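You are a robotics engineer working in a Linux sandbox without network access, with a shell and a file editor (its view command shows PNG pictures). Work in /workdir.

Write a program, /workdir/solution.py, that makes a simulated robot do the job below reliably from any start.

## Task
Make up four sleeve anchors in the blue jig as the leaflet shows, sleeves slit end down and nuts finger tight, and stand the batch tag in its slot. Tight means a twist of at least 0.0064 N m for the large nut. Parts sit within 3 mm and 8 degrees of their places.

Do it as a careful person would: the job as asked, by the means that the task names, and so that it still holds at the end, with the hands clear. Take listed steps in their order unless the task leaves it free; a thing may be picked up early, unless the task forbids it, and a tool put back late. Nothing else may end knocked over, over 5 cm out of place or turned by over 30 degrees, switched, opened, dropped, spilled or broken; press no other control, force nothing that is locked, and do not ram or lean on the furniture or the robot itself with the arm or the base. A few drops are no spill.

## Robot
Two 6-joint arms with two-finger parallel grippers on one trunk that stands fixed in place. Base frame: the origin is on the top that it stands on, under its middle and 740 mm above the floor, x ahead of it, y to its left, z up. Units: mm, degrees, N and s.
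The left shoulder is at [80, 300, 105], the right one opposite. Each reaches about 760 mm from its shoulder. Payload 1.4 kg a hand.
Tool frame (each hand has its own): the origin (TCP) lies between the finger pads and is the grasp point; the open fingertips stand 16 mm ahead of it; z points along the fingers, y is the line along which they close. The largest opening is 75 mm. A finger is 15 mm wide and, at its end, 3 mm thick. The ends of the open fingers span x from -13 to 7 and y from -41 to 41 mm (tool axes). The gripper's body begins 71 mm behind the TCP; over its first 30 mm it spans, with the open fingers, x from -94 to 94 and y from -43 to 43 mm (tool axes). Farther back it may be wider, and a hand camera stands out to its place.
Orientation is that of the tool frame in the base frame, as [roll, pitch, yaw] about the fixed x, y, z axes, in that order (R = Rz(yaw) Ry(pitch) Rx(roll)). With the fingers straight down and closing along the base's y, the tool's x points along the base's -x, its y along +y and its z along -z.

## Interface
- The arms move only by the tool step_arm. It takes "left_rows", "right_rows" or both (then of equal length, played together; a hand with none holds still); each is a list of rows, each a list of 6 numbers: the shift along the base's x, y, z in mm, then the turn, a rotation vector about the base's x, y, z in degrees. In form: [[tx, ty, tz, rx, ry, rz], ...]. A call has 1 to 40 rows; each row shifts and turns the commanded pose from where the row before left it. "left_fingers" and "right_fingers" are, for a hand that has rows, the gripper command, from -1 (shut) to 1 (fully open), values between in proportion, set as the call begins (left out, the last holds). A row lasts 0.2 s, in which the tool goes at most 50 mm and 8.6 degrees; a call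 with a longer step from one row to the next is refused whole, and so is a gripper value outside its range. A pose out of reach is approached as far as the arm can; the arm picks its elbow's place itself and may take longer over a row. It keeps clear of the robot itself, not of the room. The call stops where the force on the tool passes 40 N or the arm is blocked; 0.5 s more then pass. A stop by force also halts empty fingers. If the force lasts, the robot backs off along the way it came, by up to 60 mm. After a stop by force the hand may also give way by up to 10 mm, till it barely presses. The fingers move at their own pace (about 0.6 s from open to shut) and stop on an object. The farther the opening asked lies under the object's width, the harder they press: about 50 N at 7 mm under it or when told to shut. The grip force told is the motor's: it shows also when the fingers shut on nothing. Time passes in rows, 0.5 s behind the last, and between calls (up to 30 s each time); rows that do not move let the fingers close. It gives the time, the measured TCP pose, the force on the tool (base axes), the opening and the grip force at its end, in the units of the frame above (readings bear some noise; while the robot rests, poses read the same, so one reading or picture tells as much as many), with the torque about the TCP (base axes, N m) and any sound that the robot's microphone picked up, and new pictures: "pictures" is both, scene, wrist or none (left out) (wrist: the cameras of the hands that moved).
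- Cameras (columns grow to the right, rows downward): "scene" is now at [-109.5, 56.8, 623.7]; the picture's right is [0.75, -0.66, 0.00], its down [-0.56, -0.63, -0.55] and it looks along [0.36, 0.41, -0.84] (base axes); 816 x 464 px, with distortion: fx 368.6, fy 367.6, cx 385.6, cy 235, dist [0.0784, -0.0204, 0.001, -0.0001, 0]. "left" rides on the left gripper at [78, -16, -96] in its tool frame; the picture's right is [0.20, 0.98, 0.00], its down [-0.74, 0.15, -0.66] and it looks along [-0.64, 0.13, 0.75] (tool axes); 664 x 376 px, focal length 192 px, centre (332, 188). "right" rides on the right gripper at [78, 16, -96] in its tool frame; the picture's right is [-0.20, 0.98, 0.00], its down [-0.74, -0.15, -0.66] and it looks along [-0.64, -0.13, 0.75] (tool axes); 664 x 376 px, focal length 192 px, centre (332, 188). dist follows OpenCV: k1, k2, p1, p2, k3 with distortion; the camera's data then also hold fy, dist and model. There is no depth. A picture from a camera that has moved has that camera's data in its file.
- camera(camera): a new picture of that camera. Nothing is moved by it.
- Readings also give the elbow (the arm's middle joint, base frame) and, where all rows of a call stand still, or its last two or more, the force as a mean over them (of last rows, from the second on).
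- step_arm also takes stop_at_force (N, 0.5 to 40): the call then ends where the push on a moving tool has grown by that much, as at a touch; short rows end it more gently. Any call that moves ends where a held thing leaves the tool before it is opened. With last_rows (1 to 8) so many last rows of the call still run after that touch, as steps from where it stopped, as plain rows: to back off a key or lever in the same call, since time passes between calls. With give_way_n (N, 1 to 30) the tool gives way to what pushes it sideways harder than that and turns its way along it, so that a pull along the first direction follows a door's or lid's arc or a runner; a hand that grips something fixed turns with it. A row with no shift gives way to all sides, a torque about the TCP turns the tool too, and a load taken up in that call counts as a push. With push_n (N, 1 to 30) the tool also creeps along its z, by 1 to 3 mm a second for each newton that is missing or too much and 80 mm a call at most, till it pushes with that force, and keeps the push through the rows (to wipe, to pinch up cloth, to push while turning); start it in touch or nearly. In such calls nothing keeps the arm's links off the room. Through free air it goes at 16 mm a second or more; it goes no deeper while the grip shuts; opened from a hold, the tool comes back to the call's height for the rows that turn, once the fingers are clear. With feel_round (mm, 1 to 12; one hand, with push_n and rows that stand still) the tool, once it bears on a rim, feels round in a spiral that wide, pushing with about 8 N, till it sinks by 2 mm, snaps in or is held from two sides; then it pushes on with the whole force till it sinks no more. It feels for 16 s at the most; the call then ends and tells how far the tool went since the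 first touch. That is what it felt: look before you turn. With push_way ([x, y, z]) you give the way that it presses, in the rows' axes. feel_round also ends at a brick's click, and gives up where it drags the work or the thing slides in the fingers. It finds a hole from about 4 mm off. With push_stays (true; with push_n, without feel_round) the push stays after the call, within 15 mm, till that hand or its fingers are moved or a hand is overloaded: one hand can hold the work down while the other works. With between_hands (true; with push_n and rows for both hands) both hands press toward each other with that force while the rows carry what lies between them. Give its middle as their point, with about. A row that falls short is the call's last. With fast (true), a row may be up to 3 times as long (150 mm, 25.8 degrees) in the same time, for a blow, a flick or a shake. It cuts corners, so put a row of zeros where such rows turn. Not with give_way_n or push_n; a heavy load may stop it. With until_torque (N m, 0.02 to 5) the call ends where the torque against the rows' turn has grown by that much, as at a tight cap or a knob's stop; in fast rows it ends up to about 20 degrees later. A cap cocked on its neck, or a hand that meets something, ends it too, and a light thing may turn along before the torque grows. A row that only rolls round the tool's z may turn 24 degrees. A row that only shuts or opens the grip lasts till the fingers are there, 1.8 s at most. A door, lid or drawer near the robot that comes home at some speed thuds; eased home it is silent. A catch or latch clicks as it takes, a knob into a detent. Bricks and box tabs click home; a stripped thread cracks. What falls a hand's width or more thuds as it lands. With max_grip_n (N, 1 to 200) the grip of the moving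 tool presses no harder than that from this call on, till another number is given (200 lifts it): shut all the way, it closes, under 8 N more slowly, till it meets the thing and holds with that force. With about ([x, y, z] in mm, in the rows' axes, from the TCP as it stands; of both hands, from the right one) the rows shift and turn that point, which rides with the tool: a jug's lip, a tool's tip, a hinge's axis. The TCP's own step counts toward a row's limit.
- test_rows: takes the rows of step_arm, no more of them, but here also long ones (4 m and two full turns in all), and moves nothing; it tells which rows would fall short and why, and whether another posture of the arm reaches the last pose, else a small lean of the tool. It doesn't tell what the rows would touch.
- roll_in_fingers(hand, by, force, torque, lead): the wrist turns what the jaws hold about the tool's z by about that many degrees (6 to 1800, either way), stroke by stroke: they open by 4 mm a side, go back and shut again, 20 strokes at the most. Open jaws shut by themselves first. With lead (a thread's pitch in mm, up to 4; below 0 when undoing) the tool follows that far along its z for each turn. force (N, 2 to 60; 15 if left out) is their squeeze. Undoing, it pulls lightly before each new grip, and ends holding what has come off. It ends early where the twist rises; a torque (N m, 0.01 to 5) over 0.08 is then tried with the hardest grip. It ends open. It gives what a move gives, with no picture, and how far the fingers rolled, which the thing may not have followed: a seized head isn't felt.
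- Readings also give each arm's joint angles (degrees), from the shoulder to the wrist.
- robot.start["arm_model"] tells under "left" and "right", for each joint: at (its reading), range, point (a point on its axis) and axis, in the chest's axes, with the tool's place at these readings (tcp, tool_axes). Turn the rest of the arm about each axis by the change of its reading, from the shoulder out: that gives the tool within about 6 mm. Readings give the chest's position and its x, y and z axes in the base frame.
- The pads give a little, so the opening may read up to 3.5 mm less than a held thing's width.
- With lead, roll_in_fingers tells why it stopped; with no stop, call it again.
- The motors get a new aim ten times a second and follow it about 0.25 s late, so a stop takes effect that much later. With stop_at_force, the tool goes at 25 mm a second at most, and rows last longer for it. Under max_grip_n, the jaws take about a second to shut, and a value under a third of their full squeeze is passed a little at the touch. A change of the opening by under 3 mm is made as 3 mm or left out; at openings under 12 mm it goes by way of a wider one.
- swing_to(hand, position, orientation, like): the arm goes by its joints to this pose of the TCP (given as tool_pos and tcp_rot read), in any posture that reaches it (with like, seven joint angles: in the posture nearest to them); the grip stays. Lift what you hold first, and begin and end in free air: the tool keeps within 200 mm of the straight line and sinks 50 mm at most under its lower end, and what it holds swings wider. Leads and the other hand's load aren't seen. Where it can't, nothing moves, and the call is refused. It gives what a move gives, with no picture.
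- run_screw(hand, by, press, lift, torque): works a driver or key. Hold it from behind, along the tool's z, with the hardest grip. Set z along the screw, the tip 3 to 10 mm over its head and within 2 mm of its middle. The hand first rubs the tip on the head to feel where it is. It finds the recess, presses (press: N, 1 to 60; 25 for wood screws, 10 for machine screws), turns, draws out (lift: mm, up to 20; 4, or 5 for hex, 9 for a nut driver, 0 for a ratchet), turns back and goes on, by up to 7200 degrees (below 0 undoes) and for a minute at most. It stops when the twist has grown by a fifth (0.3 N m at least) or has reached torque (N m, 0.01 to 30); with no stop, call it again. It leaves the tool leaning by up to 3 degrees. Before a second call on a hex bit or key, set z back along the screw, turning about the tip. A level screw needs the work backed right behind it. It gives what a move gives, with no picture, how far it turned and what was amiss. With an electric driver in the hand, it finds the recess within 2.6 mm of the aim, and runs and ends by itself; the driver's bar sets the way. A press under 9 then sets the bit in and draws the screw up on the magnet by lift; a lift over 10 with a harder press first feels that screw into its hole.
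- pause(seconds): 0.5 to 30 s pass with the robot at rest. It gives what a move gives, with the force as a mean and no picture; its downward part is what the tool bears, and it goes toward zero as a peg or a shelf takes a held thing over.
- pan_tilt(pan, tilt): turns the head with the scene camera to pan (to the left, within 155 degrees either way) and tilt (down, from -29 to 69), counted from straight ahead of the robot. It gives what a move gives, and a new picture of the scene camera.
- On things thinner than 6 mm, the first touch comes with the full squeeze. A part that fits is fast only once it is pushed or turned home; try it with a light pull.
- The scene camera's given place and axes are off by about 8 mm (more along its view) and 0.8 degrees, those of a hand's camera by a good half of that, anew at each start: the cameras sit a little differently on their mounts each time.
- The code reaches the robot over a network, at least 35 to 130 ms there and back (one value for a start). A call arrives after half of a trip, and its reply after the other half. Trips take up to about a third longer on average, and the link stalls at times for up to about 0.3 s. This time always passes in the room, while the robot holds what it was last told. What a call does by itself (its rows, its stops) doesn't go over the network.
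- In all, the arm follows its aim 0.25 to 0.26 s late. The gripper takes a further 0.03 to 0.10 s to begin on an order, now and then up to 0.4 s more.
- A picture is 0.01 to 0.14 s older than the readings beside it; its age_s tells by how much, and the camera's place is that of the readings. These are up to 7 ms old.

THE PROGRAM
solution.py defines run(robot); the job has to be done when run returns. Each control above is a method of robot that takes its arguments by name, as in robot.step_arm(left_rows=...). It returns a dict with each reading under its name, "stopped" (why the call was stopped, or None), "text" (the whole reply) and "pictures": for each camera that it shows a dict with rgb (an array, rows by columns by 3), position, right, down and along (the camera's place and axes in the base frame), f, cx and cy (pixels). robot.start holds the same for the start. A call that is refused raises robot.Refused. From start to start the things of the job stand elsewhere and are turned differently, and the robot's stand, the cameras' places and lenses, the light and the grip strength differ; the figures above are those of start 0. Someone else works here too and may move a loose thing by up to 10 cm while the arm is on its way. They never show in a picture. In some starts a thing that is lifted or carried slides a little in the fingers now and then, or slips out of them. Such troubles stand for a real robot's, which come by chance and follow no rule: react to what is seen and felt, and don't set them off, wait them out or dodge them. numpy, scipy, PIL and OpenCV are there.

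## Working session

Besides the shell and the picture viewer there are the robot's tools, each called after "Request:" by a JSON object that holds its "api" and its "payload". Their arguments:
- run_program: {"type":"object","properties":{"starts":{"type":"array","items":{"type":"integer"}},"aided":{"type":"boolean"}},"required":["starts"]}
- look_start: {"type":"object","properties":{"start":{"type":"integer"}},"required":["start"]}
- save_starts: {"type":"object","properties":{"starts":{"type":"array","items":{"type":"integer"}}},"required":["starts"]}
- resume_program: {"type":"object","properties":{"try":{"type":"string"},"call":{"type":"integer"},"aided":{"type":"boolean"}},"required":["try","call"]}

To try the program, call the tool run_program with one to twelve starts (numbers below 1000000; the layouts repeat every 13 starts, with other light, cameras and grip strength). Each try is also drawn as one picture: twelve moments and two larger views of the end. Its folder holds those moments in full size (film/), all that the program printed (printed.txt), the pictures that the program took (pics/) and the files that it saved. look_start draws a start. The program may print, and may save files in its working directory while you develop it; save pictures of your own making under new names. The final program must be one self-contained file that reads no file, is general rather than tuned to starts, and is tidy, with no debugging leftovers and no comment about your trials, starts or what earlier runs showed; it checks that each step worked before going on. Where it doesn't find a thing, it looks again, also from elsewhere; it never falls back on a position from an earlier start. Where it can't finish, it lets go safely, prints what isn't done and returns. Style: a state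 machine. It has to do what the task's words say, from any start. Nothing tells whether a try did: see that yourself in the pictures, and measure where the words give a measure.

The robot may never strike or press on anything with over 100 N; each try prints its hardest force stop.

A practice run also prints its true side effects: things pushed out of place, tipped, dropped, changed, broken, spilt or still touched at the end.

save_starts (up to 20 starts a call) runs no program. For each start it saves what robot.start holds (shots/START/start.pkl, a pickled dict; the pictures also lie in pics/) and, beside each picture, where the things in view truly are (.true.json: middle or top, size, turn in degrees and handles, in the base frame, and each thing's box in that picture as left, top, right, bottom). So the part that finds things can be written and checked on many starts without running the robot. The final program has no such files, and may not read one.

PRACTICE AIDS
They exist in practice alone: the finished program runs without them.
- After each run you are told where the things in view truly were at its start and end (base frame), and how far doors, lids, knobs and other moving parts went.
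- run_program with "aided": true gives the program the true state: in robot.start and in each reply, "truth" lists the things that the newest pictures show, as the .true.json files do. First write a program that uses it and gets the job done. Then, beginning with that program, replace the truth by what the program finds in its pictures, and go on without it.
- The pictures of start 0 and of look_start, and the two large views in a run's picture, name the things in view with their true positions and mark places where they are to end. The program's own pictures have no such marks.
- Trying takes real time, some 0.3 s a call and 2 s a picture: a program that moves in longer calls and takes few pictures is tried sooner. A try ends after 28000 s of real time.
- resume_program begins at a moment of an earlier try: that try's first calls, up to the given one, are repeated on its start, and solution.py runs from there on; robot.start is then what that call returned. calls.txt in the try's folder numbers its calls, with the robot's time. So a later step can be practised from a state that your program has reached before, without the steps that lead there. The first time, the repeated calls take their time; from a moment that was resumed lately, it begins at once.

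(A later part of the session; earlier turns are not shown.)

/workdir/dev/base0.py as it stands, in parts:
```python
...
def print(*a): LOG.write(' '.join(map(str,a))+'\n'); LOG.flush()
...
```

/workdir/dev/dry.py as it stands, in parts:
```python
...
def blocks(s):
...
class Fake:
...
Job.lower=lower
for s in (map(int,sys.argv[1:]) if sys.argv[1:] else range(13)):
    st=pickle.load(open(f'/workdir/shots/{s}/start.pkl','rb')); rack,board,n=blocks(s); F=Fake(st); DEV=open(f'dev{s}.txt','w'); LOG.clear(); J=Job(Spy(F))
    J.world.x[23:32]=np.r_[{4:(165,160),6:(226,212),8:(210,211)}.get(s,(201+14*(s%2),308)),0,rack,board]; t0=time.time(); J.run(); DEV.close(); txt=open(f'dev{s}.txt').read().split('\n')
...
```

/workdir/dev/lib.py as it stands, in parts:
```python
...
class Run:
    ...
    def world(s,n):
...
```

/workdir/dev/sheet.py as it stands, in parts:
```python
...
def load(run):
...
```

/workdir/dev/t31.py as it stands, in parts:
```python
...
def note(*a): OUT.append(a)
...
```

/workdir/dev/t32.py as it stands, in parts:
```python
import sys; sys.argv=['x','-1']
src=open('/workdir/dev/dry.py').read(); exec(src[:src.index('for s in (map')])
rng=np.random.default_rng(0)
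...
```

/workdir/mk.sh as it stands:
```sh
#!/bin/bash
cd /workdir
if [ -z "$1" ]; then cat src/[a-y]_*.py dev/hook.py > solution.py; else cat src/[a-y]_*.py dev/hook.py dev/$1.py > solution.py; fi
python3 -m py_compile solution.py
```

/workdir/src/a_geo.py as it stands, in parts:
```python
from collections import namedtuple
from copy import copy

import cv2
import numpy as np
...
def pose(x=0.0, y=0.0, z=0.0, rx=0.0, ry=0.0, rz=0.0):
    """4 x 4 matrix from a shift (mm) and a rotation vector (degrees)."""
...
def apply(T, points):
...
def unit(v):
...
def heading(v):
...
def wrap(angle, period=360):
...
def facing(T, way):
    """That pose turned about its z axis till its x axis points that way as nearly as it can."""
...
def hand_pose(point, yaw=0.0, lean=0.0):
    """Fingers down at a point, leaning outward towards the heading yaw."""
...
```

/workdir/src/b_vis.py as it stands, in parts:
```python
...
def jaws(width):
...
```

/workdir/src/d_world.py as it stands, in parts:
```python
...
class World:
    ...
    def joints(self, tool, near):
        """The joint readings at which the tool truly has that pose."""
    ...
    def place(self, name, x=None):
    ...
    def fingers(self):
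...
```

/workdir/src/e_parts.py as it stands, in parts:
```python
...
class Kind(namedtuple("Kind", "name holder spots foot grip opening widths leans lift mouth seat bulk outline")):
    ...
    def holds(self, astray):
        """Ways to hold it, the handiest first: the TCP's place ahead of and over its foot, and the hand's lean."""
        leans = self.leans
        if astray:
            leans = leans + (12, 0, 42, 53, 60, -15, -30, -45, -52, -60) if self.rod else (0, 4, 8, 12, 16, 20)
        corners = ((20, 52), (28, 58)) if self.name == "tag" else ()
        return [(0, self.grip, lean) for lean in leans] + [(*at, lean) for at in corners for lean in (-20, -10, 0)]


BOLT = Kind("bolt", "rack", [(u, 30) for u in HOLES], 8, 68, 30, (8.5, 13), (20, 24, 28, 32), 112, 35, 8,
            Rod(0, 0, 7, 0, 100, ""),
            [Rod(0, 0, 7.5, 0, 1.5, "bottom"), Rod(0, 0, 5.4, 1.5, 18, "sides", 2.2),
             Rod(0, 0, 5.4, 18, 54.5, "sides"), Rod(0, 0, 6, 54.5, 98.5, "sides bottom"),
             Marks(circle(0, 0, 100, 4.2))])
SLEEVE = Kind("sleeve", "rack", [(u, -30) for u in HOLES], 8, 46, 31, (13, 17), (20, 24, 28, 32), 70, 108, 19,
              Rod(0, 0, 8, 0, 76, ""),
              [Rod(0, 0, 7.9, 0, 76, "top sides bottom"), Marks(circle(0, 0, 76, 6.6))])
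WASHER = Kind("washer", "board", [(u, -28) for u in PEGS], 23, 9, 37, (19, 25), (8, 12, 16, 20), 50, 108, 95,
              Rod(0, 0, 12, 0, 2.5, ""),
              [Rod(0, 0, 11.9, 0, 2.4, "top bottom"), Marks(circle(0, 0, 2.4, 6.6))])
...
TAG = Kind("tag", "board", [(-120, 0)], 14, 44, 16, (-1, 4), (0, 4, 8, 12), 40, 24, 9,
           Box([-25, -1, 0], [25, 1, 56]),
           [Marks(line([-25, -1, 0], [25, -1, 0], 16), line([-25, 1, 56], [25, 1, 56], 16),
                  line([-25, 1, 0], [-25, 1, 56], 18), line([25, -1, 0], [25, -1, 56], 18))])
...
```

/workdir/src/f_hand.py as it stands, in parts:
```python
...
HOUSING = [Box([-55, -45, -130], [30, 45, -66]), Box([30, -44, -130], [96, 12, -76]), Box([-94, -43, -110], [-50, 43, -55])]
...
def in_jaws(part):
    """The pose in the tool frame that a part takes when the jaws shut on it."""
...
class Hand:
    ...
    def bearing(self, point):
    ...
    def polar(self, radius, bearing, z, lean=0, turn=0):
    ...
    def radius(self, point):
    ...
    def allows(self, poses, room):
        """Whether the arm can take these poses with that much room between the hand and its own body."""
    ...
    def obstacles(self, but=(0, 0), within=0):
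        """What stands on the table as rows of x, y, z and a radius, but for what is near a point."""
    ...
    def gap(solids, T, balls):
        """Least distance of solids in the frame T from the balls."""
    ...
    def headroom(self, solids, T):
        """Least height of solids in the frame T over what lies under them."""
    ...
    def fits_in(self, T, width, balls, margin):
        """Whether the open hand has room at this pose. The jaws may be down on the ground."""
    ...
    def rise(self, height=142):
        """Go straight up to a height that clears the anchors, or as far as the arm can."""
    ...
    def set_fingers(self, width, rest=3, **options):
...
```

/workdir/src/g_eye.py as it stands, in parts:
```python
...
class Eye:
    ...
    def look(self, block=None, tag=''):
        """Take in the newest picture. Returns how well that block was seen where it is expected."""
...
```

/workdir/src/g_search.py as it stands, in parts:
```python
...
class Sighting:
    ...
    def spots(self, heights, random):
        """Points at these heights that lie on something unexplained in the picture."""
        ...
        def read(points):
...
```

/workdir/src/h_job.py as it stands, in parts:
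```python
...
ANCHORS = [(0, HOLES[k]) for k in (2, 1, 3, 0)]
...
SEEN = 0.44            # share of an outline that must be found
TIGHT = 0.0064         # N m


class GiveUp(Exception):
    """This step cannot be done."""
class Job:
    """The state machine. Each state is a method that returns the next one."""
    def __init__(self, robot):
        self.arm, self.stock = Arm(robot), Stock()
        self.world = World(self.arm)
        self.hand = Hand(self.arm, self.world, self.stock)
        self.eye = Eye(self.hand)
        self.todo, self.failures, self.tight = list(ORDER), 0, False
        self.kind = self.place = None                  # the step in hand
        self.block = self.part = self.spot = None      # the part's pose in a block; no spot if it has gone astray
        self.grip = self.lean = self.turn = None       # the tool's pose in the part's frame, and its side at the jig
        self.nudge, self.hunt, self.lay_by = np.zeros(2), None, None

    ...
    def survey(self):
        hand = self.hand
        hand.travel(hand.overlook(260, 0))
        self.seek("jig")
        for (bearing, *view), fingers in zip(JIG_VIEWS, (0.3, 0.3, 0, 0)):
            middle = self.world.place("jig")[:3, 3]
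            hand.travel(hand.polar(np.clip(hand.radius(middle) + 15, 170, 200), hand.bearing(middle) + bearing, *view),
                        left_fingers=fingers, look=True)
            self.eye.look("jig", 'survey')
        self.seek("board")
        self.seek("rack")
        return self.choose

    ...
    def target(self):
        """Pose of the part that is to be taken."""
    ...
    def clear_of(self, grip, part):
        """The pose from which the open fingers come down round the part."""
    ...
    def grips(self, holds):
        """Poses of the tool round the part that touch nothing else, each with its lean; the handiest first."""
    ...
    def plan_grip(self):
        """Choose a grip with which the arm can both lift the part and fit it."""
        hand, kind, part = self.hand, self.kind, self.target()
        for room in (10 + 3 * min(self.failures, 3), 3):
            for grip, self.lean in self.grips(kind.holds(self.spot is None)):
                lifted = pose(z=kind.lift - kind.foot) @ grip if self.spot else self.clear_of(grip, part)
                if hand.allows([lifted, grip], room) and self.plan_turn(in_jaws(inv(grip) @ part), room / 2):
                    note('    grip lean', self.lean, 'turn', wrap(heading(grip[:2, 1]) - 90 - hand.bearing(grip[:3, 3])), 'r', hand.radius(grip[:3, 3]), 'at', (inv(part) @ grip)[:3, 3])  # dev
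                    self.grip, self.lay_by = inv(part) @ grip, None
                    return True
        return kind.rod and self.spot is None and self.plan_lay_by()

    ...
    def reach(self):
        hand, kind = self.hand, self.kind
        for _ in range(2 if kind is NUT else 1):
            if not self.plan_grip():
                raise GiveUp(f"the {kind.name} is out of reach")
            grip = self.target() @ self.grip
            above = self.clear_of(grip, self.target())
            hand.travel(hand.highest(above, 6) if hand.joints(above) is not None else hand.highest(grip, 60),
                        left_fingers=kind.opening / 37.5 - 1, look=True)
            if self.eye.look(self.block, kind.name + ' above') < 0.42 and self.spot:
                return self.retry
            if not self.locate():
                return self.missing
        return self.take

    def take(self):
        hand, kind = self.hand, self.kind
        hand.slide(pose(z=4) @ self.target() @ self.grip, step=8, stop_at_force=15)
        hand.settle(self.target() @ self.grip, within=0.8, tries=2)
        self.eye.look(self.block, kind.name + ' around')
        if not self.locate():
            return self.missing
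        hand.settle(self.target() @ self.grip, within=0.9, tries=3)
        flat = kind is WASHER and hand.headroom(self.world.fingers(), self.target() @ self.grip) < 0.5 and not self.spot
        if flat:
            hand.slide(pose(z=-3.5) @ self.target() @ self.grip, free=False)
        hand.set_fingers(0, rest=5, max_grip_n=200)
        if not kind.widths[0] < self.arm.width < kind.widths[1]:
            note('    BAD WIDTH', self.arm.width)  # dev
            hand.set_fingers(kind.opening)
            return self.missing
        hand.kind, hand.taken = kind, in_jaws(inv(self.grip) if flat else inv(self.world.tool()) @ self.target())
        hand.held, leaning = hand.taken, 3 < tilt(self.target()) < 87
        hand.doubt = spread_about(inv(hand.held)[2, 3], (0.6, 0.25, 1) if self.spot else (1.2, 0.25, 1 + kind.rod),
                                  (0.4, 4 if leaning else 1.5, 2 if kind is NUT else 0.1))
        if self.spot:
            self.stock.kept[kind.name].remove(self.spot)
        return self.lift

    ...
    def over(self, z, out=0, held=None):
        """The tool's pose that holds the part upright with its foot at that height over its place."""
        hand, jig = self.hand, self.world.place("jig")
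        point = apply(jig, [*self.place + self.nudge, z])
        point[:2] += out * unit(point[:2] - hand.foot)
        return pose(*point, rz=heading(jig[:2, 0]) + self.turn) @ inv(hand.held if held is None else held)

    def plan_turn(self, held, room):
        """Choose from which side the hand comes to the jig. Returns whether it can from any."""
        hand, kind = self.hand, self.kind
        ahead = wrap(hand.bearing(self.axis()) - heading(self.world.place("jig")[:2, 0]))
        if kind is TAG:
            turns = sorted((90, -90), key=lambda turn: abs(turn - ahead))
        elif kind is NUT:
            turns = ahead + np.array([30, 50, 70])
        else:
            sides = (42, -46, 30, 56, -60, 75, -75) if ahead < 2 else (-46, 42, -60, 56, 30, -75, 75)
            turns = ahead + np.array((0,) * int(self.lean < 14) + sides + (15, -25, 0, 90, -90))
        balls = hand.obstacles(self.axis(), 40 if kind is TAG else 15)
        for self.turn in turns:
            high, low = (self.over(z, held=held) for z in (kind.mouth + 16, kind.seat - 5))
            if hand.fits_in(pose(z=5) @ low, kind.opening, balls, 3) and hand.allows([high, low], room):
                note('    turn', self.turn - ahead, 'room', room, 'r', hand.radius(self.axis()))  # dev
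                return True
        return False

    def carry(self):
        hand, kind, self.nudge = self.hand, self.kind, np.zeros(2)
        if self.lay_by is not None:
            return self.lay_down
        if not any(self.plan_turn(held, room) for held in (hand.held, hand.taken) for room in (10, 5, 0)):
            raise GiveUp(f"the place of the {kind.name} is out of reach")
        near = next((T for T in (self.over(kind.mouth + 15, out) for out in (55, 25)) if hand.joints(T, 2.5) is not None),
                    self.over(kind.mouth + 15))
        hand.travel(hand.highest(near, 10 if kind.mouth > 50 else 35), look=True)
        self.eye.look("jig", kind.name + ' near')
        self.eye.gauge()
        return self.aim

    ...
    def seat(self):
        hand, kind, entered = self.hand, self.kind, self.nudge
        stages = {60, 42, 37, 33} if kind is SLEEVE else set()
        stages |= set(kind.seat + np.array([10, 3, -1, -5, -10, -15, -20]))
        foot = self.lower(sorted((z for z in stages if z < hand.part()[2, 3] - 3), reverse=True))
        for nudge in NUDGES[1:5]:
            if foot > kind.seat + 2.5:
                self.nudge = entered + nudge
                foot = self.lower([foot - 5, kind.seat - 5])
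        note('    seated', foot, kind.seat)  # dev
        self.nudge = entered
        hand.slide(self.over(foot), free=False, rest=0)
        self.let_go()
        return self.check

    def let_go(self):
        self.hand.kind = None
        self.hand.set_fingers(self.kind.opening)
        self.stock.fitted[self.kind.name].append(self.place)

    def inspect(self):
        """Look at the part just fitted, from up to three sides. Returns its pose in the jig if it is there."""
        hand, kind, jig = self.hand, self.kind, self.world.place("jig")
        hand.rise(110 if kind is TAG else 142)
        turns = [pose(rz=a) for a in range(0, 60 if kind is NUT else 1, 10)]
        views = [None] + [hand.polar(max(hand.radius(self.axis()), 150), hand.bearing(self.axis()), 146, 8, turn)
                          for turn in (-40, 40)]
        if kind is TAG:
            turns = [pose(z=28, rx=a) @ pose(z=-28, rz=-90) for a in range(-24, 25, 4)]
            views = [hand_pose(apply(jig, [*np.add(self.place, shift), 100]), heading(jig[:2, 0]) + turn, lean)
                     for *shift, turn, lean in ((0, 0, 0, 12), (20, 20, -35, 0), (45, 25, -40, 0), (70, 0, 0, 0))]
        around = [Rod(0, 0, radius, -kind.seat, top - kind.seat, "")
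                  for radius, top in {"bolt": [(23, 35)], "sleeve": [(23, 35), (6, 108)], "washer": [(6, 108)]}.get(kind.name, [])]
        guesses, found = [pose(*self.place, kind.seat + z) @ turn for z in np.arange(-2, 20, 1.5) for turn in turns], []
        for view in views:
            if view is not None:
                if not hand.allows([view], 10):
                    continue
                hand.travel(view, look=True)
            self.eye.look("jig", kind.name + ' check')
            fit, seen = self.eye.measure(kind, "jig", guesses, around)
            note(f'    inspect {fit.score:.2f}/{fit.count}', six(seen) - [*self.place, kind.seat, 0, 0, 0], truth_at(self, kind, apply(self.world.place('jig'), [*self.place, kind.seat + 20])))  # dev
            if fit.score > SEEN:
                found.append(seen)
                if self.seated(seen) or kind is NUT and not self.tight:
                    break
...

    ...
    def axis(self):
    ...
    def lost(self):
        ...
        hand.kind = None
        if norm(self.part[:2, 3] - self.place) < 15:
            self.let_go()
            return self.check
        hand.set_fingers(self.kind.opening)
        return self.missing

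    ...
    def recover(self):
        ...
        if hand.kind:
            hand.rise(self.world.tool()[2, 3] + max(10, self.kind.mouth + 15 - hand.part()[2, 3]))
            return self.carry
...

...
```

```bash
cd /workdir && cat dev/dry.py | head -60 && ./mk.sh x6 && cat > dev/t33.py <<'E'
import sys; sys.argv=['x','-1']
src=open('/workdir/dev/dry.py').read(); exec(src[:src.index('for s in (map')])
for s,jig in ((0,(201,308)),(1,(201,210)),(4,(151,162))):
  for kind in (BOLT,SLEEVE):
    st=pickle.load(open(f'/workdir/shots/{s}/start.pkl','rb')); rack,board,n=blocks(s); F=Fake(st); J=Job(F); J.world.x[23:32]=np.r_[jig,0,rack,board]; J.world.found|={'jig','rack','board'}
    J.kind=kind; J.stock.kept[kind.name]=kind.spots[2:]; hand=J.hand
    for k in range(4):
      J.place=ANCHORS[k]
      if kind is SLEEVE: J.stock.kept['bolt']=[]; J.stock.fitted['bolt']=ANCHORS[:]; J.stock.fitted['sleeve']=ANCHORS[:k]
      else: J.stock.fitted['bolt']=ANCHORS[:k]
      ahead = wrap(hand.bearing(J.axis()) - heading(J.world.place("jig")[:2, 0]))
      balls = hand.obstacles(J.axis(), 15)
      print(s,kind.name,k,'r %.0f ahead %.0f'%(hand.radius(J.axis()),ahead))
      for lean in (42,53,60,75,90,-30,-45,-60):
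        held=inv(hand_pose([0,0,kind.grip],0,lean)); row=''
        for t in range(-120,121,15):
            J.turn=ahead+t
            high, low = (J.over(z, held=held) for z in (kind.mouth + 16, kind.seat - 5))
            row+= 'J' if hand.joints(high,3) is None else 'j' if hand.joints(low,3) is None else 'c' if not hand.fits_in(pose(z=5)@low,kind.opening,balls,3) else 's' if not hand.allows([high,low],3) else '#'
        print('   ',lean,row,end='')
      print()
E
python3 dev/t33.py
```

```text
import sys,os,pickle,glob,json,time
os.makedirs('/workdir/tmp/dry',exist_ok=True); os.chdir('/workdir/tmp/dry')
exec(compile(open('/workdir/solution.py').read(),'/workdir/solution.py','exec'))
from scipy.spatial.transform import Rotation as Rot
def blocks(s):
    T=json.load(open(glob.glob(f'/workdir/shots/{s}/pics/*scene.true.json')[0]))['things']
    for f in glob.glob(f'/workdir/shots/{s}/pics/*left.true.json'): T+=json.load(open(f))['things']
    tag=[t for t in T if 'tag' in t['name']][0]; yaw=tag['yaw']-90; board=(*apply(pose(*tag['centre'][:2],rz=yaw),[120,0,0])[:2],yaw)
    P=np.unique([t['centre'][:2] for t in T if 'bolt' in t['name']]+[t['centre'][:2] for t in T if 'sleeve' in t['name']],axis=0); yaw=[t for t in T if 'bolt' in t['name']][0]['yaw']-90
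    L=apply(pose(rz=-yaw),np.c_[P,P[:,0]*0]); c=(L.max(0)+L.min(0))/2; rack=(*apply(pose(rz=yaw),c)[:2],yaw)
    return rack,board,len(P)
class Fake:
    Refused=KeyboardInterrupt
    def __init__(s,start):
        s.start=start; s.arm=Arm(s); s.T=s.arm.reading.copy(); s.q=s.arm.q; s.t=0; s.w=75; s.minm=99; s.gap={}
    def test_rows(s,left_rows): assert norm(np.array(left_rows)[:,3:],axis=1).sum()<720; return {'text':'','pictures':{}}
    def step_arm(s,left_rows,left_fingers=None,fast=False,**kw):
        assert 0<len(left_rows)<=40,len(left_rows)
        for r in left_rows:
            assert norm(r[:3])<=50*(1+2*fast) and norm(r[3:])<=8.6*(1+2*fast),(r,fast)
            p=s.T[:3,3]+r[:3]; s.T=pose(0,0,0,*r[3:])@s.T; s.T[:3,3]=p; s.q=s.arm.chain.inverse(s.T,s.q); s.t+=.2
            s.minm=min(s.minm,s.arm.chain.margin(s.q))
        s.t+=.7
        if left_fingers is not None: s.w=(left_fingers+1)*37.5 or np.mean(J.kind.widths)
        if J.kind and 'jig' in J.world.found:
            b=J.hand.obstacles(); b=b[norm(b[:,:2]-s.T[:2,3],axis=1)>25]; k=J.hand.kind; J.hand.kind=None; g=J.hand.gap(HOUSING+jaws(s.w),s.T,b[b[:,2]>36]); J.hand.kind=k; s.gap[J.kind.name]=min(s.gap.get(J.kind.name,99),round(g))
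        a=np.zeros(7); a[JOINTS]=s.q
        return {'left_tcp_rot':Rot.from_matrix(s.T[:3,:3]).as_euler('xyz',True),'left_tool_pos':s.T[:3,3].copy(),'left_gripper_width':s.w,'left_ft_force':[0,0,0],'left_wrist_torque':[0,0,0.03*(s.w<22)],'left_joint angles':a,'stopped':None,'text':'','time':s.t,'pictures':{}}
FRICTION=1e-6
Eye.look=lambda s,b=None,t='':1; Eye.gauge=lambda s:True
def find(s,b): s.world.found.add(b); return True
Eye.find=find
def measure(s,kind,block,guesses,around=(),shift=0):
    part=guesses[len(guesses)//2].copy()
    if block=='jig': part=pose(*J.place,kind.seat+(10 if kind is NUT and J.failures==0 else 0))
    return Fit(0,0,0,.8,50),part@pose(rz=np.random.uniform(-25,25)*(kind is NUT)*(block=='jig' or J.part[0,0]**2<1e-9))
Eye.measure=measure
low=Job.lower
def lower(s,heights,*a,**k):
    floor=s.kind.mouth if s.kind is NUT else s.kind.seat
    return low(s,[max(z,floor) for z in heights],*a,**k)
Job.lower=lower
for s in (map(int,sys.argv[1:]) if sys.argv[1:] else range(13)):
    st=pickle.load(open(f'/workdir/shots/{s}/start.pkl','rb')); rack,board,n=blocks(s); F=Fake(st); DEV=open(f'dev{s}.txt','w'); LOG.clear(); J=Job(Spy(F))
    J.world.x[23:32]=np.r_[{4:(165,160),6:(226,212),8:(210,211)}.get(s,(201+14*(s%2),308)),0,rack,board]; t0=time.time(); J.run(); DEV.close(); txt=open(f'dev{s}.txt').read().split('\n')
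    print(s,n,'todo',len(J.todo),'t %.0f'%F.t,'calls',J.arm.robot.n,'cpu %.0f'%(time.time()-t0),'margin %.1f'%F.minm,'stops',sum('STOPPED' in l for l in txt),'gaps',sorted(float(l.split()[-1]) for l in txt if 'travel' in l)[:4],F.gap,'legs',[sum(f'legs {k}' in l for l in txt) for k in (1,2,3)])
    print('    ',' '.join(f"{l.split()[2]}/{float(l.split()[4]):.0f}" for l in txt if 'grip lean' in l))
0 bolt 0 r 145 ahead 14
    42 JJJJ#########JJJJ    53 JJJJJ#######JJJJJ    60 JJJJJJ##J##JJJJJJ    75 JJJJJJJJJJJJJJJJJ    90 JJJJJJJJJJJJJJJJJ    -30 ###JJJJJJJJJJJ###    -45 #JJJJJJJJJJJJJJJ#    -60 cJJJJJJJJJJJJJJJ#
0 bolt 1 r 142 ahead -8
    42 JJJJccc######JJJJ    53 JJJJJcc#j###JJJJJ    60 JJJJJJc#J##JJJJJJ    75 JJJJJJJJJJJJJJJJJ    90 JJJJJJJJJJJJJJJJJ    -30 ###JJJJJJJJJJJccc    -45 #JJJJJJJJJJJJJJJc    -60 JJJJJJJJJJJJJJJJJ
0 bolt 2 r 168 ahead 33
    42 JJJJ####cccccJJJJ    53 JJJJ####cccccJJJJ    60 JJJJJ###jcccJJJJJ    75 JJJJJJcjJjcJJJJJJ    90 JJJJJJJJJJJJJJJJJ    -30 ccccJJJJJJJJJ####    -45 ccJJJJJJJJJJJJJ##    -60 cJJJJJJJJJJJJJJJ#
0 bolt 3 r 160 ahead -28
    42 JJJJcccc#####JJJJ    53 JJJJJccc####JJJJJ    60 JJJJJcccj###JJJJJ    75 JJJJJJJcJcJJJJJJJ    90 JJJJJJJJJJJJJJJJJ    -30 ###JJJJJJJJJJJccc    -45 ##JJJJJJJJJJJJJcc    -60 #JJJJJJJJJJJJJJJc
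0 sleeve 0 r 145 ahead 14
    42 JJJJJc###cccJJJJJ    53 JJJJJJ##jccJJJJJJ    60 JJJJJJJ#j#JJJJJJJ    75 JJJJJJJJJJJJJJJJJ    90 JJJJJJJJJJJJJJJJJ    -30 JJJJJJJJJJJJJJJJJ    -45 JJJJJJJJJJJJJJJJJ    -60 JJJJJJJJJJJJJJJJJ
0 sleeve 1 r 142 ahead -8
    42 JJJJJJc####JJJJJJ    53 JJJJJJc#j##JJJJJJ    60 JJJJJJJ#j#JJJJJJJ    75 JJJJJJJJJJJJJJJJJ    90 JJJJJJJJJJJJJJJJJ    -30 JJJJJJJJJJJJJJJJJ    -45 JJJJJJJJJJJJJJJJJ    -60 JJJJJJJJJJJJJJJJJ
0 sleeve 2 r 168 ahead 33
    42 JJJJJ###ccccJJJJJ    53 JJJJJ###ccccJJJJJ    60 JJJJJJ##jccJJJJJJ    75 JJJJJJJjJjJJJJJJJ    90 JJJJJJJJJJJJJJJJJ    -30 JJJJJJJJJJJJJJJJJ    -45 JJJJJJJJJJJJJJJJJ    -60 JJJJJJJJJJJJJJJJJ
0 sleeve 3 r 160 ahead -28
    42 JJJJJcccc###JJJJJ    53 JJJJJJcc###JJJJJJ    60 JJJJJJccj##JJJJJJ    75 JJJJJJJcJcJJJJJJJ    90 JJJJJJJJJJJJJJJJJ    -30 JJJJJJJJJJJJJJJJJ    -45 JJJJJJJJJJJJJJJJJ    -60 JJJJJJJJJJJJJJJJJ
1 bolt 0 r 154 ahead -24
    42 JJJJ#########JJJJ    53 JJJJJ#######JJJJJ    60 JJJJJJ##j##JJJJJJ    75 JJJJJJJJJJJJJJJJJ    90 JJJJJJJJJJJJJJJJJ    -30 ###JJJJJJJJJJJ###    -45 ##JJJJJJJJJJJJJ##    -60 #JJJJJJJJJJJJJJJc
1 bolt 1 r 184 ahead -40
    42 JJJcccccc#####JJJ    53 JJJJccccc####JJJJ    60 JJJJJcccc###JJJJJ    75 JJJJJJcjJjcJJJJJJ    90 JJJJJJJJJJJJJJJJJ    -30 ####JJJJJJJJJcccc    -45 ##JJJJJJJJJJJJJcc    -60 ##JJJJJJJJJJJJJcc
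1 bolt 2 r 141 ahead -3
    42 JJJJ#######ccJJJJ    53 JJJJJ###j##cJJJJJ    60 JJJJJJ##J##JJJJJJ    75 JJJJJJJJJJJJJJJJJ    90 JJJJJJJJJJJJJJJJJ    -30 cccJJJJJJJJJJJ###    -45 cJJJJJJJJJJJJJJJ#    -60 JJJJJJJJJJJJJJJJJ
1 bolt 3 r 224 ahead -51
    42 JJJccccccc####JJJ    53 JJJJcccccc###JJJJ    60 JJJJcccccc###JJJJ    75 JJJJJccjjjccJJJJJ    90 JJJJJJJJJJJJJJJJJ    -30 ####JJJJJJJJJ#ccc    -45 ###JJJJJJJJJJJccc    -60 ##JJJJJJJJJJJJJcc
1 sleeve 0 r 154 ahead -24
    42 JJJJJccc####JJJJJ    53 JJJJJJcc###JJJJJJ    60 JJJJJJccj##JJJJJJ    75 JJJJJJJJJJJJJJJJJ    90 JJJJJJJJJJJJJJJJJ    -30 JJJJJJJJJJJJJJJJJ    -45 JJJJJJJJJJJJJJJJJ    -60 JJJJJJJJJJJJJJJJJ
1 sleeve 1 r 184 ahead -40
    42 JJJJccccc####JJJJ    53 JJJJJcccc###JJJJJ    60 JJJJJcccc###JJJJJ    75 JJJJJJcjjjcJJJJJJ    90 JJJJJJJJJJJJJJJJJ    -30 JJJJJJJJJJJJJJJJJ    -45 JJJJJJJJJJJJJJJJJ    -60 JJJJJJJJJJJJJJJJJ
1 sleeve 2 r 141 ahead -3
    42 JJJJJJ#####JJJJJJ    53 JJJJJJ##j##JJJJJJ    60 JJJJJJJ#j#JJJJJJJ    75 JJJJJJJJJJJJJJJJJ    90 JJJJJJJJJJJJJJJJJ    -30 JJJJJJJJJJJJJJJJJ    -45 JJJJJJJJJJJJJJJJJ    -60 JJJJJJJJJJJJJJJJJ
1 sleeve 3 r 224 ahead -51
    42 JJJJcccccc###JJJJ    53 JJJJcccccc###JJJJ    60 JJJJcccccc###JJJJ    75 JJJJJcjjjjjcJJJJJ    90 JJJJJJjjJjjJJJJJJ    -30 #JJJJJJJJJJJJJJJc    -45 #JJJJJJJJJJJJJJJc    -60 #JJJJJJJJJJJJJJJc
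4 bolt 0 r 143 ahead -50
    42 JJJJ#########JJJJ    53 JJJJJ###j###JJJJJ    60 JJJJJJ##J##JJJJJJ    75 JJJJJJJJJJJJJJJJJ    90 JJJJJJJJJJJJJJJJJ    -30 ###JJJJJJJJJJJ###    -45 #JJJJJJJJJJJJJJJ#    -60 JJJJJJJJJJJJJJJJJ
4 bolt 1 r 189 ahead -61
    42 JJJccccccc####JJJ    53 JJJJcccccc###JJJJ    60 JJJJcccccc###JJJJ    75 JJJJJJcjJjcJJJJJJ    90 JJJJJJJJJJJJJJJJJ    -30 ####JJJJJJJJJ##cc    -45 ###JJJJJJJJJJJ#cc    -60 ##JJJJJJJJJJJJJcc
4 bolt 2 r 106 ahead -31
    42 JJJJJJ#####JJJJJJ    53 JJJJJJJJJJJJJJJJJ    60 JJJJJJJJJJJJJJJJJ    75 JJJJJJJJJJJJJJJJJ    90 JJJJJJJJJJJJJJJJJ    -30 JJJJJJJJJJJJJJJJJ    -45 JJJJJJJJJJJJJJJJJ    -60 JJJJJJJJJJJJJJJJJ
4 bolt 3 r 240 ahead -68
    42 JJJcccccccc###JJJ    53 JJJcccccccc###JJJ    60 JJJJccccccc##JJJJ    75 JJJJJccjjjccJJJJJ    90 JJJJJJJJJJJJJJJJJ    -30 ####JJJJJJJJJ##cc    -45 ###JJJJJJJJJJJ#cc    -60 ##JJJJJJJJJJJJJcc
4 sleeve 0 r 143 ahead -50
    42 JJJJJJcccc#JJJJJJ    53 JJJJJJccjc#JJJJJJ    60 JJJJJJJcjcJJJJJJJ    75 JJJJJJJJJJJJJJJJJ    90 JJJJJJJJJJJJJJJJJ    -30 JJJJJJJJJJJJJJJJJ    -45 JJJJJJJJJJJJJJJJJ    -60 JJJJJJJJJJJJJJJJJ
4 sleeve 1 r 189 ahead -61
    42 JJJJccccccc##JJJJ    53 JJJJJcccccc#JJJJJ    60 JJJJJcccccc#JJJJJ    75 JJJJJJcjjjcJJJJJJ    90 JJJJJJJJJJJJJJJJJ    -30 JJJJJJJJJJJJJJJJJ    -45 JJJJJJJJJJJJJJJJJ    -60 JJJJJJJJJJJJJJJJJ
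4 sleeve 2 r 106 ahead -31
    42 JJJJJJJ###JJJJJJJ    53 JJJJJJJJjJJJJJJJJ    60 JJJJJJJJjJJJJJJJJ    75 JJJJJJJJJJJJJJJJJ    90 JJJJJJJJJJJJJJJJJ    -30 JJJJJJJJJJJJJJJJJ    -45 JJJJJJJJJJJJJJJJJ    -60 JJJJJJJJJJJJJJJJJ
4 sleeve 3 r 240 ahead -68
    42 JJJJccccccc##JJJJ    53 JJJJccccccc##JJJJ    60 JJJJccccccc##JJJJ    75 JJJJJcjjjjjcJJJJJ    90 JJJJJJjjjjjJJJJJJ    -30 ##JJJJJJJJJJJJJcc    -45 #JJJJJJJJJJJJJJJc    -60 #JJJJJJJJJJJJJJJc
```

```bash
cd /workdir && rm -rf tmp/src_b2 && cp -r src tmp/src_b2 && python3 - <<'E'
import re
p='src/h_job.py'; s=open(p).read()
def rep(a,b,n=1):
    global s
    assert s.count(a)>=1,(a,s.count(a))
    if n: assert s.count(a)==n,(a,s.count(a))
    s=s.replace(a,b)
rep('''TIGHT = 0.0064         # N m
''','''TIGHT = 0.0064         # N m

Site = namedtuple("Site", "block place mouth seat")                           # where a held part is to go
''')
rep('''        self.grip = self.lean = self.turn = None       # the tool's pose in the part's frame, and its side at the jig
''','''        self.grip = self.lean = None                   # the tool's pose in the part's frame
        self.site = self.turn = None                   # where the part goes next, and from which side
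''')
rep('''        """Choose a grip with which the arm can both lift the part and fit it."""
        hand, kind, part = self.hand, self.kind, self.target()
        for room in (10 + 3 * min(self.failures, 3), 3):
            for grip, self.lean in self.grips(kind.holds(self.spot is None)):
                lifted = pose(z=kind.lift - kind.foot) @ grip if self.spot else self.clear_of(grip, part)
                if hand.allows([lifted, grip], room) and self.plan_turn(in_jaws(inv(grip) @ part), room / 2):
''','''        """Choose a grip with which the arm can lift the part and fit it, or else stand a stray rod in the rack."""
        hand, kind, part = self.hand, self.kind, self.target()
        sites = [Site("jig", self.place, kind.mouth, kind.seat)]
        if kind.rod and not self.spot:
            free = {*BOLT.spots, *SLEEVE.spots} - {*self.stock.kept["bolt"], *self.stock.kept["sleeve"]}
            sites += [Site("rack", spot, 34, kind.foot) for spot in kind.spots if spot in free]
        for self.site, room in product(sites, (10 + 3 * min(self.failures, 3), 3)):
            for grip, self.lean in self.grips(kind.holds(self.spot is None)):
                lifted = pose(z=kind.lift - kind.foot) @ grip if self.spot else self.clear_of(grip, part)
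                if hand.allows([lifted, grip], room) and self.plan_turn(in_jaws(inv(grip) @ part), room / 2):
''')
rep("note('    grip lean', self.lean,","note('    grip lean', self.lean, self.site.block,")
rep('''        hand, jig = self.hand, self.world.place("jig")
        point = apply(jig, [*self.place + self.nudge, z])
        point[:2] += out * unit(point[:2] - hand.foot)
        return pose(*point, rz=heading(jig[:2, 0]) + self.turn) @ inv(hand.held if held is None else held)
''','''        hand, block = self.hand, self.world.place(self.site.block)
        point = apply(block, [*self.site.place + self.nudge, z])
        point[:2] += out * unit(point[:2] - hand.foot)
        return pose(*point, rz=heading(block[:2, 0]) + self.turn) @ inv(hand.held if held is None else held)
''')
rep('''        """Choose from which side the hand comes to the jig. Returns whether it can from any."""
        hand, kind = self.hand, self.kind
        ahead = wrap(hand.bearing(self.axis()) - heading(self.world.place("jig")[:2, 0]))
''','''        """Choose from which side the hand comes to the site. Returns whether it can from any."""
        hand, kind, site, block = self.hand, self.kind, self.site, self.world.place(self.site.block)
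        point = apply(block, [*site.place, 0])
        ahead = wrap(hand.bearing(point) - heading(block[:2, 0]))
''')
rep('''        balls = hand.obstacles(self.axis(), 40 if kind is TAG else 15)
        for self.turn in turns:
            high, low = (self.over(z, held=held) for z in (kind.mouth + 16, kind.seat - 5))''','''        balls = hand.obstacles(point, 40 if kind is TAG else 15)
        for self.turn in turns:
            high, low = (self.over(z, held=held) for z in (site.mouth + 16, site.seat - 5))''')
rep("'r', hand.radius(self.axis()))  # dev","'r', hand.radius(point))  # dev")
a=s.index('    def carry(self):'); b=s.index('    def inspect(self):')
body=s[a:b].replace('kind.mouth','site.mouth').replace('kind.seat','site.seat').replace('self.eye.look("jig"','self.eye.look(site.block')
body=body.replace('hand, kind, self.nudge = self.hand, self.kind, np.zeros(2)','hand, kind, site, self.nudge = self.hand, self.kind, self.site, np.zeros(2)')
body=body.replace('        hand, kind = self.hand, self.kind\n','        hand, kind, site = self.hand, self.kind, self.site\n')
body=body.replace('hand, kind, entered = self.hand, self.kind, self.nudge','hand, kind, site, entered = self.hand, self.kind, self.site, self.nudge')
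body=body.replace('''        self.let_go()
        return self.check

    def let_go(self):
        self.hand.kind = None
        self.hand.set_fingers(self.kind.opening)
        self.stock.fitted[self.kind.name].append(self.place)
''','''        return self.let_go()

    def let_go(self):
        """Open the fingers with the part at its site. Returns the next state."""
        hand, kind, site = self.hand, self.kind, self.site
        hand.kind = None
        (self.stock.fitted if site.block == "jig" else self.stock.kept)[kind.name].append(site.place)
        hand.set_fingers(kind.opening)
        if site.block == "jig":
            return self.check
        self.spot = site.place
        hand.rise()
        return self.choose
''')
s=s[:a]+body+s[b:]
rep('''        self.let_go()
        return self.check

    def run_down''','''        return self.let_go()

    def run_down''')
rep('''        if norm(self.part[:2, 3] - self.place) < 15:
            self.let_go()
            return self.check
''','''        if self.site.block == "jig" and norm(self.part[:2, 3] - self.place) < 15:
            return self.let_go()
''')
rep("max(10, self.kind.mouth + 15 - hand.part()[2, 3])","max(10, self.site.mouth + 15 - hand.part()[2, 3])")
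rep('''        flat = kind is WASHER and hand.headroom(self.world.fingers(), self.target() @ self.grip) < 0.5 and not self.spot
        if flat:
''','''        flat = kind is WASHER and hand.headroom(self.world.fingers(), self.target() @ self.grip) < 0.5
        if flat:
''')
open(p,'w').write(s)
p='src/a_geo.py'; s=open(p).read()
rep("from copy import copy\n","from copy import copy\nfrom itertools import product\n"); open(p,'w').write(s)
p='src/e_parts.py'; s=open(p).read()
rep('''        leans = self.leans
        if astray:
            leans = leans + (12, 0, 42, 53, 60, -15, -30, -45, -52, -60) if self.rod else (0, 4, 8, 12, 16, 20)
        corners = ((20, 52), (28, 58)) if self.name == "tag" else ()
        return [(0, self.grip, lean) for lean in leans] + [(*at, lean) for at in corners for lean in (-20, -10, 0)]
''','''        leans, others = self.leans, []
        if astray and self.rod:
            leans += (12, 0, 42, 53, -15, -30, -45, -60)
            others = [(0, self.length - 16, lean) for lean in (62, 66, 72)]
        elif astray:
            leans = (0, 4, 8, 12, 16, 20)
        if self.name == "tag":
            others = [(*at, lean) for at in ((20, 52), (28, 58)) for lean in (-20, -10, 0)]
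        return [(0, self.grip, lean) for lean in leans] + others
''')
open(p,'w').write(s)
E
grep -n "WASHER = " -A1 src/e_parts.py; ./mk.sh x6
cat > dev/t32.py <<'E'
import sys; sys.argv=['x','-1']
src=open('/workdir/dev/dry.py').read(); exec(src[:src.index('for s in (map')])
rng=np.random.default_rng(0)
for s,jig in ((0,(201,308)),(4,(151,162)),(7,(215,308))):
  for kind in (BOLT,SLEEVE):
    st=pickle.load(open(f'/workdir/shots/{s}/start.pkl','rb')); rack,board,n=blocks(s); F=Fake(st); J=Job(F); J.world.x[23:32]=np.r_[jig,0,rack,board]; J.world.found|={'jig','rack','board'}
    J.kind,J.place=kind,ANCHORS[1]; J.stock.kept[kind.name]=sorted(kind.spots,key=lambda p:J.hand.radius(apply(J.world.place('rack'),[*p,0])))[2:]
    if kind is SLEEVE: J.stock.kept['bolt']=[]; J.stock.fitted['bolt']=ANCHORS[:]
    else: J.stock.fitted['bolt']=ANCHORS[:1]
    pt=J.plan_turn; J.plan_turn=lambda held,room:(J.site.block=='rack' or J.lean<50 and J.lean>-50) and pt(held,room)
    out=[]; t0=time.time()
    while len(out)<20:
        r,b,a=rng.uniform(150,450),rng.uniform(-85,20),rng.uniform(-180,180)
        X=J.hand.polar(r,b,kind.bulk.radius,0,a)@pose(ry=-90,)@pose(z=-kind.length/2)
        if J.hand.gap([kind.bulk],X,J.hand.obstacles()*[1,1,0,1])<8: continue
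        J.block,J.part,J.spot='jig',inv(J.world.place('jig'))@X,None
        def tell():
            ok=J.plan_grip(); return '-' if not ok else ('L' if J.lay_by is not None else J.site.block[0])+str(J.lean)
        t=tell()
        if t[0]=='L': J.part=inv(J.world.place('jig'))@J.lay_by; t+='>'+tell()
        out.append((round(wrap(heading(X[:2,2])-b)),round(r),t))
    print(s,kind.name,'t %.1f'%((time.time()-t0)/24),' '.join('%d/%d:%s'%o for o in sorted(out)))
E
python3 dev/t32.py
```

```text
36:WASHER = Kind("washer", "board", [(u, -28) for u in PEGS], 23, 9, 37, (19, 25), (8, 12, 16, 20), 50, 108, 95,
37-              Rod(0, 0, 12, 0, 2.5, ""),
0 bolt t 1.0 -179/431:L-90>r62 -175/428:L-90>r62 -159/222:L-90>r62 -135/416:L-90>r62 -84/391:L90>r62 -76/393:L90>r62 -68/366:- -64/257:L90>r62 0/282:L90>r62 16/332:L90>r62 44/417:L90>r62 54/444:L90>r62 76/274:L90>r62 82/430:L90>r62 83/407:L90>r62 93/435:L90>r62 154/377:L-90>r62 156/296:L-90>r62 165/409:L-90>r62 178/278:L-90>r62
0 sleeve t 1.0 -164/272:L-90>r62 -134/380:L-90>r62 -129/408:L-90>r62 -128/328:L-90>r62 -120/351:L-90>r62 -114/448:L-90>r62 -110/206:L-90>r62 -65/443:L90>r62 -56/414:L90>r62 22/269:r66 46/274:r62 60/414:L90>r62 89/438:r62 98/321:L90>r62 99/297:r62 131/433:L-90>r62 133/172:L-90>r62 149/412:L-90>r62 166/323:L-90>r62 176/392:L-90>r62
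4 bolt t 1.2 -166/419:L-90>r62 -157/347:L-90>r62 -149/277:L-90>r62 -136/277:L-90>r62 -130/373:L-90>r62 -99/247:L90>r62 -63/400:L90>r62 -5/448:L90>r62 15/259:L90>r62 37/294:L90>r62 91/442:L90>r62 96/360:L90>r62 108/205:L-90>r62 108/363:L-90>r62 117/363:L-90>r62 117/430:L-90>r62 131/424:L-90>r62 173/361:L-90>r62 173/403:L-90>r62 179/310:L-90>r62
4 sleeve t 0.9 -165/306:L-90>r62 -149/295:L-90>r62 -121/208:L-90>r62 -117/359:L-90>r62 -100/387:r62 -94/420:L90>r62 -79/188:r62 -61/352:L90>r62 -39/406:L90>r62 -38/182:r62 -8/397:L90>r62 23/207:r62 32/376:L90>r62 40/365:L90>r62 52/220:r62 65/290:r62 69/401:L90>r62 71/196:r62 77/317:L90>r62 153/268:L-90>r62
7 bolt t 1.1 -163/413:L-90>r62 -140/352:L-90>r62 -121/431:L-90>r62 -116/424:L-90>r62 -102/302:L90>r62 -77/306:L90>r62 -64/178:L90>r62 -52/417:L90>r62 -5/309:L90>r62 23/261:L90>r62 27/365:L90>r62 40/314:L90>r62 41/337:- 45/317:- 63/257:L90>r62 64/363:L90>r62 84/358:L90>r62 100/445:L90>r62 104/209:- 175/265:L-90>r62
7 sleeve t 1.0 -151/278:L-90>r62 -127/328:L-90>r62 -126/419:L-90>r62 -102/262:L90>r62 -87/383:r62 -86/413:r62 -83/229:r62 -63/379:L90>r62 -34/420:L90>r62 -24/193:r66 -24/196:L90>r62 0/282:L90>r62 12/187:L90>r62 25/234:r62 27/205:L90>r62 46/352:L90>r62 54/242:L90>r62 120/331:L-90>r62 166/441:L-90>r62 180/365:L-90>r62
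```

```bash
cd /workdir && sed -i 's/flat = kind is WASHER and hand.headroom(self.world.fingers(), self.target() @ self.grip) < 0.5$/flat = kind is WASHER and not self.spot and hand.headroom(self.world.fingers(), self.target() @ self.grip) < 0.5/' src/h_job.py && ./mk.sh x6 && cat > dev/t33.py <<'E'
import sys; sys.argv=['x','-1']
src=open('/workdir/dev/dry.py').read(); exec(src[:src.index('for s in (map')])
for s,jig in ((0,(201,308)),(4,(151,162))):
  for kind in (BOLT,SLEEVE):
    st=pickle.load(open(f'/workdir/shots/{s}/start.pkl','rb')); rack,board,n=blocks(s); F=Fake(st); J=Job(F); J.world.x[23:32]=np.r_[jig,0,rack,board]; J.world.found|={'jig','rack','board'}
    J.kind=kind; hand=J.hand; spots=sorted(kind.spots,key=lambda p:J.hand.radius(apply(J.world.place('rack'),[*p,0])))
    for k in (0,2):
      J.stock.kept[kind.name]=spots[k+1:]
      if kind is SLEEVE: J.stock.kept['bolt']=[]
      J.site=Site('rack',spots[k],34,8); P=apply(J.world.place('rack'),[*spots[k],0])
      ahead = wrap(hand.bearing(P) - heading(J.world.place("rack")[:2, 0]))
      balls = hand.obstacles(P, 15)
      print(s,kind.name,k,'r %.0f ahead %.0f'%(hand.radius(P),ahead))
      for lean in (62,66,70,75,80,90):
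        held=inv(hand_pose([0,0,kind.length-16],0,lean)); row=''
        for t in range(-90,91,15):
            J.turn=ahead+t
            high, low = (J.over(z, held=held) for z in (50, 3))
            row+= 'J' if hand.joints(high,3) is None else 'j' if hand.joints(low,3) is None else 'c' if not hand.fits_in(pose(z=5)@low,kind.opening,balls,3) else 's' if not hand.allows([high,low],3) else '#'
        print('   ',lean,row,end='')
      print()
J.world.found={'jig'}
for kind in (BOLT,):
  J.kind=kind
  for lean in (62,66,70,75,80):
    print(lean,end=' ')
    for r in (180,260,340,420):
      row=''
      for a in range(-120,121,20):
        X=J.hand.polar(r,40,kind.bulk.radius,0,a)@pose(ry=-90,)@pose(z=-kind.length/2)
        X=facing(X,[0,0,-1]); g=X@hand_pose([0,0,kind.length-16],0,lean); short=max(0,.3-hand.headroom(jaws(30),g)); g=pose(z=short)@g
        row+='j' if hand.joints(g,3) is None else 'J' if hand.joints(J.clear_of(g,X),3) is None else 'c' if hand.headroom(HOUSING,g)<6 else '#'
      print(r,row,end='  ')
    print(short,hand.headroom(HOUSING,g))
E
python3 dev/t33.py
```

```text
0 bolt 0 r 290 ahead -85
    62 JJcc#####ccJJ    66 JJcc#####ccJJ    70 JJcc#####ccJJ    75 JJcccc###ccJJ    80 JJcccjjj#ccJJ    90 JJJcjJJJjcJJJ
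0 bolt 2 r 301 ahead -74
    62 JJc########JJ    66 JJcc#####ccJJ    70 JJcccc###ccJJ    75 JJcccc###ccJJ    80 JJcccjjj#ccJJ    90 JJJcjJJJjcJJJ
0 sleeve 0 r 350 ahead -86
    62 Jccc###cccccJ    66 Jcccc##cccccJ    70 JJcccccccccJJ    75 JJcccccccccJJ    80 JJcccccccccJJ    90 JJJjjjJjjjJJJ
0 sleeve 2 r 359 ahead -77
    62 Jccc###cccccJ    66 Jccc##ccccccJ    70 JJcccccccccJJ    75 JJcccccccccJJ    80 JJcccccccccJJ    90 JJJjjjJjjjJJJ
4 bolt 0 r 374 ahead -67
    62 Jc##########J    66 Jc#cccc#####J    70 JJ#cccc####JJ    75 JJ#cccc####JJ    80 JJ#cccc####JJ    90 JJJcccccccJJJ
4 bolt 2 r 431 ahead -53
    62 J#########ccJ    66 J#######ccccJ    70 J#######ccccJ    75 JJ####cccccJJ    80 JJ#####ccccJJ    90 JJcccccccccJJ
4 sleeve 0 r 430 ahead -70
    62 Jcc#########J    66 Jccc########J    70 JcccccccccccJ    75 JJcccccccccJJ    80 JJcccccccccJJ    90 JJcccjjjcccJJ
4 sleeve 2 r 480 ahead -57
    62 Jcc##cccccccJ    66 Jcc##cccccccJ    70 JcccccccccccJ    75 JJcccccccccJJ    80 JJcccccccccJJ    90 JJcccccccccJJ
62 180 #############  260 #####JjJ#####  340 ###JjjjjjJ###  420 ##JjjjjjjjJ##  9.77451929967231 21.206310005039494
66 180 #############  260 ######J######  340 ####jjjjj####  420 ###jjjjjjj###  9.950410537660641 28.962166258878415
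70 180 #############  260 #############  340 ####JjjjJ####  420 ###jjjjjjj###  10.045182649202903 36.57838331981496
75 180 #############  260 #############  340 #####JJJ#####  420 ###jjjjjjj###  10.048908446137723 45.84583865239948
80 180 #############  260 #############  340 #############  420 ###JjjjjjJ###  9.925164936530006 54.76666265150996
```

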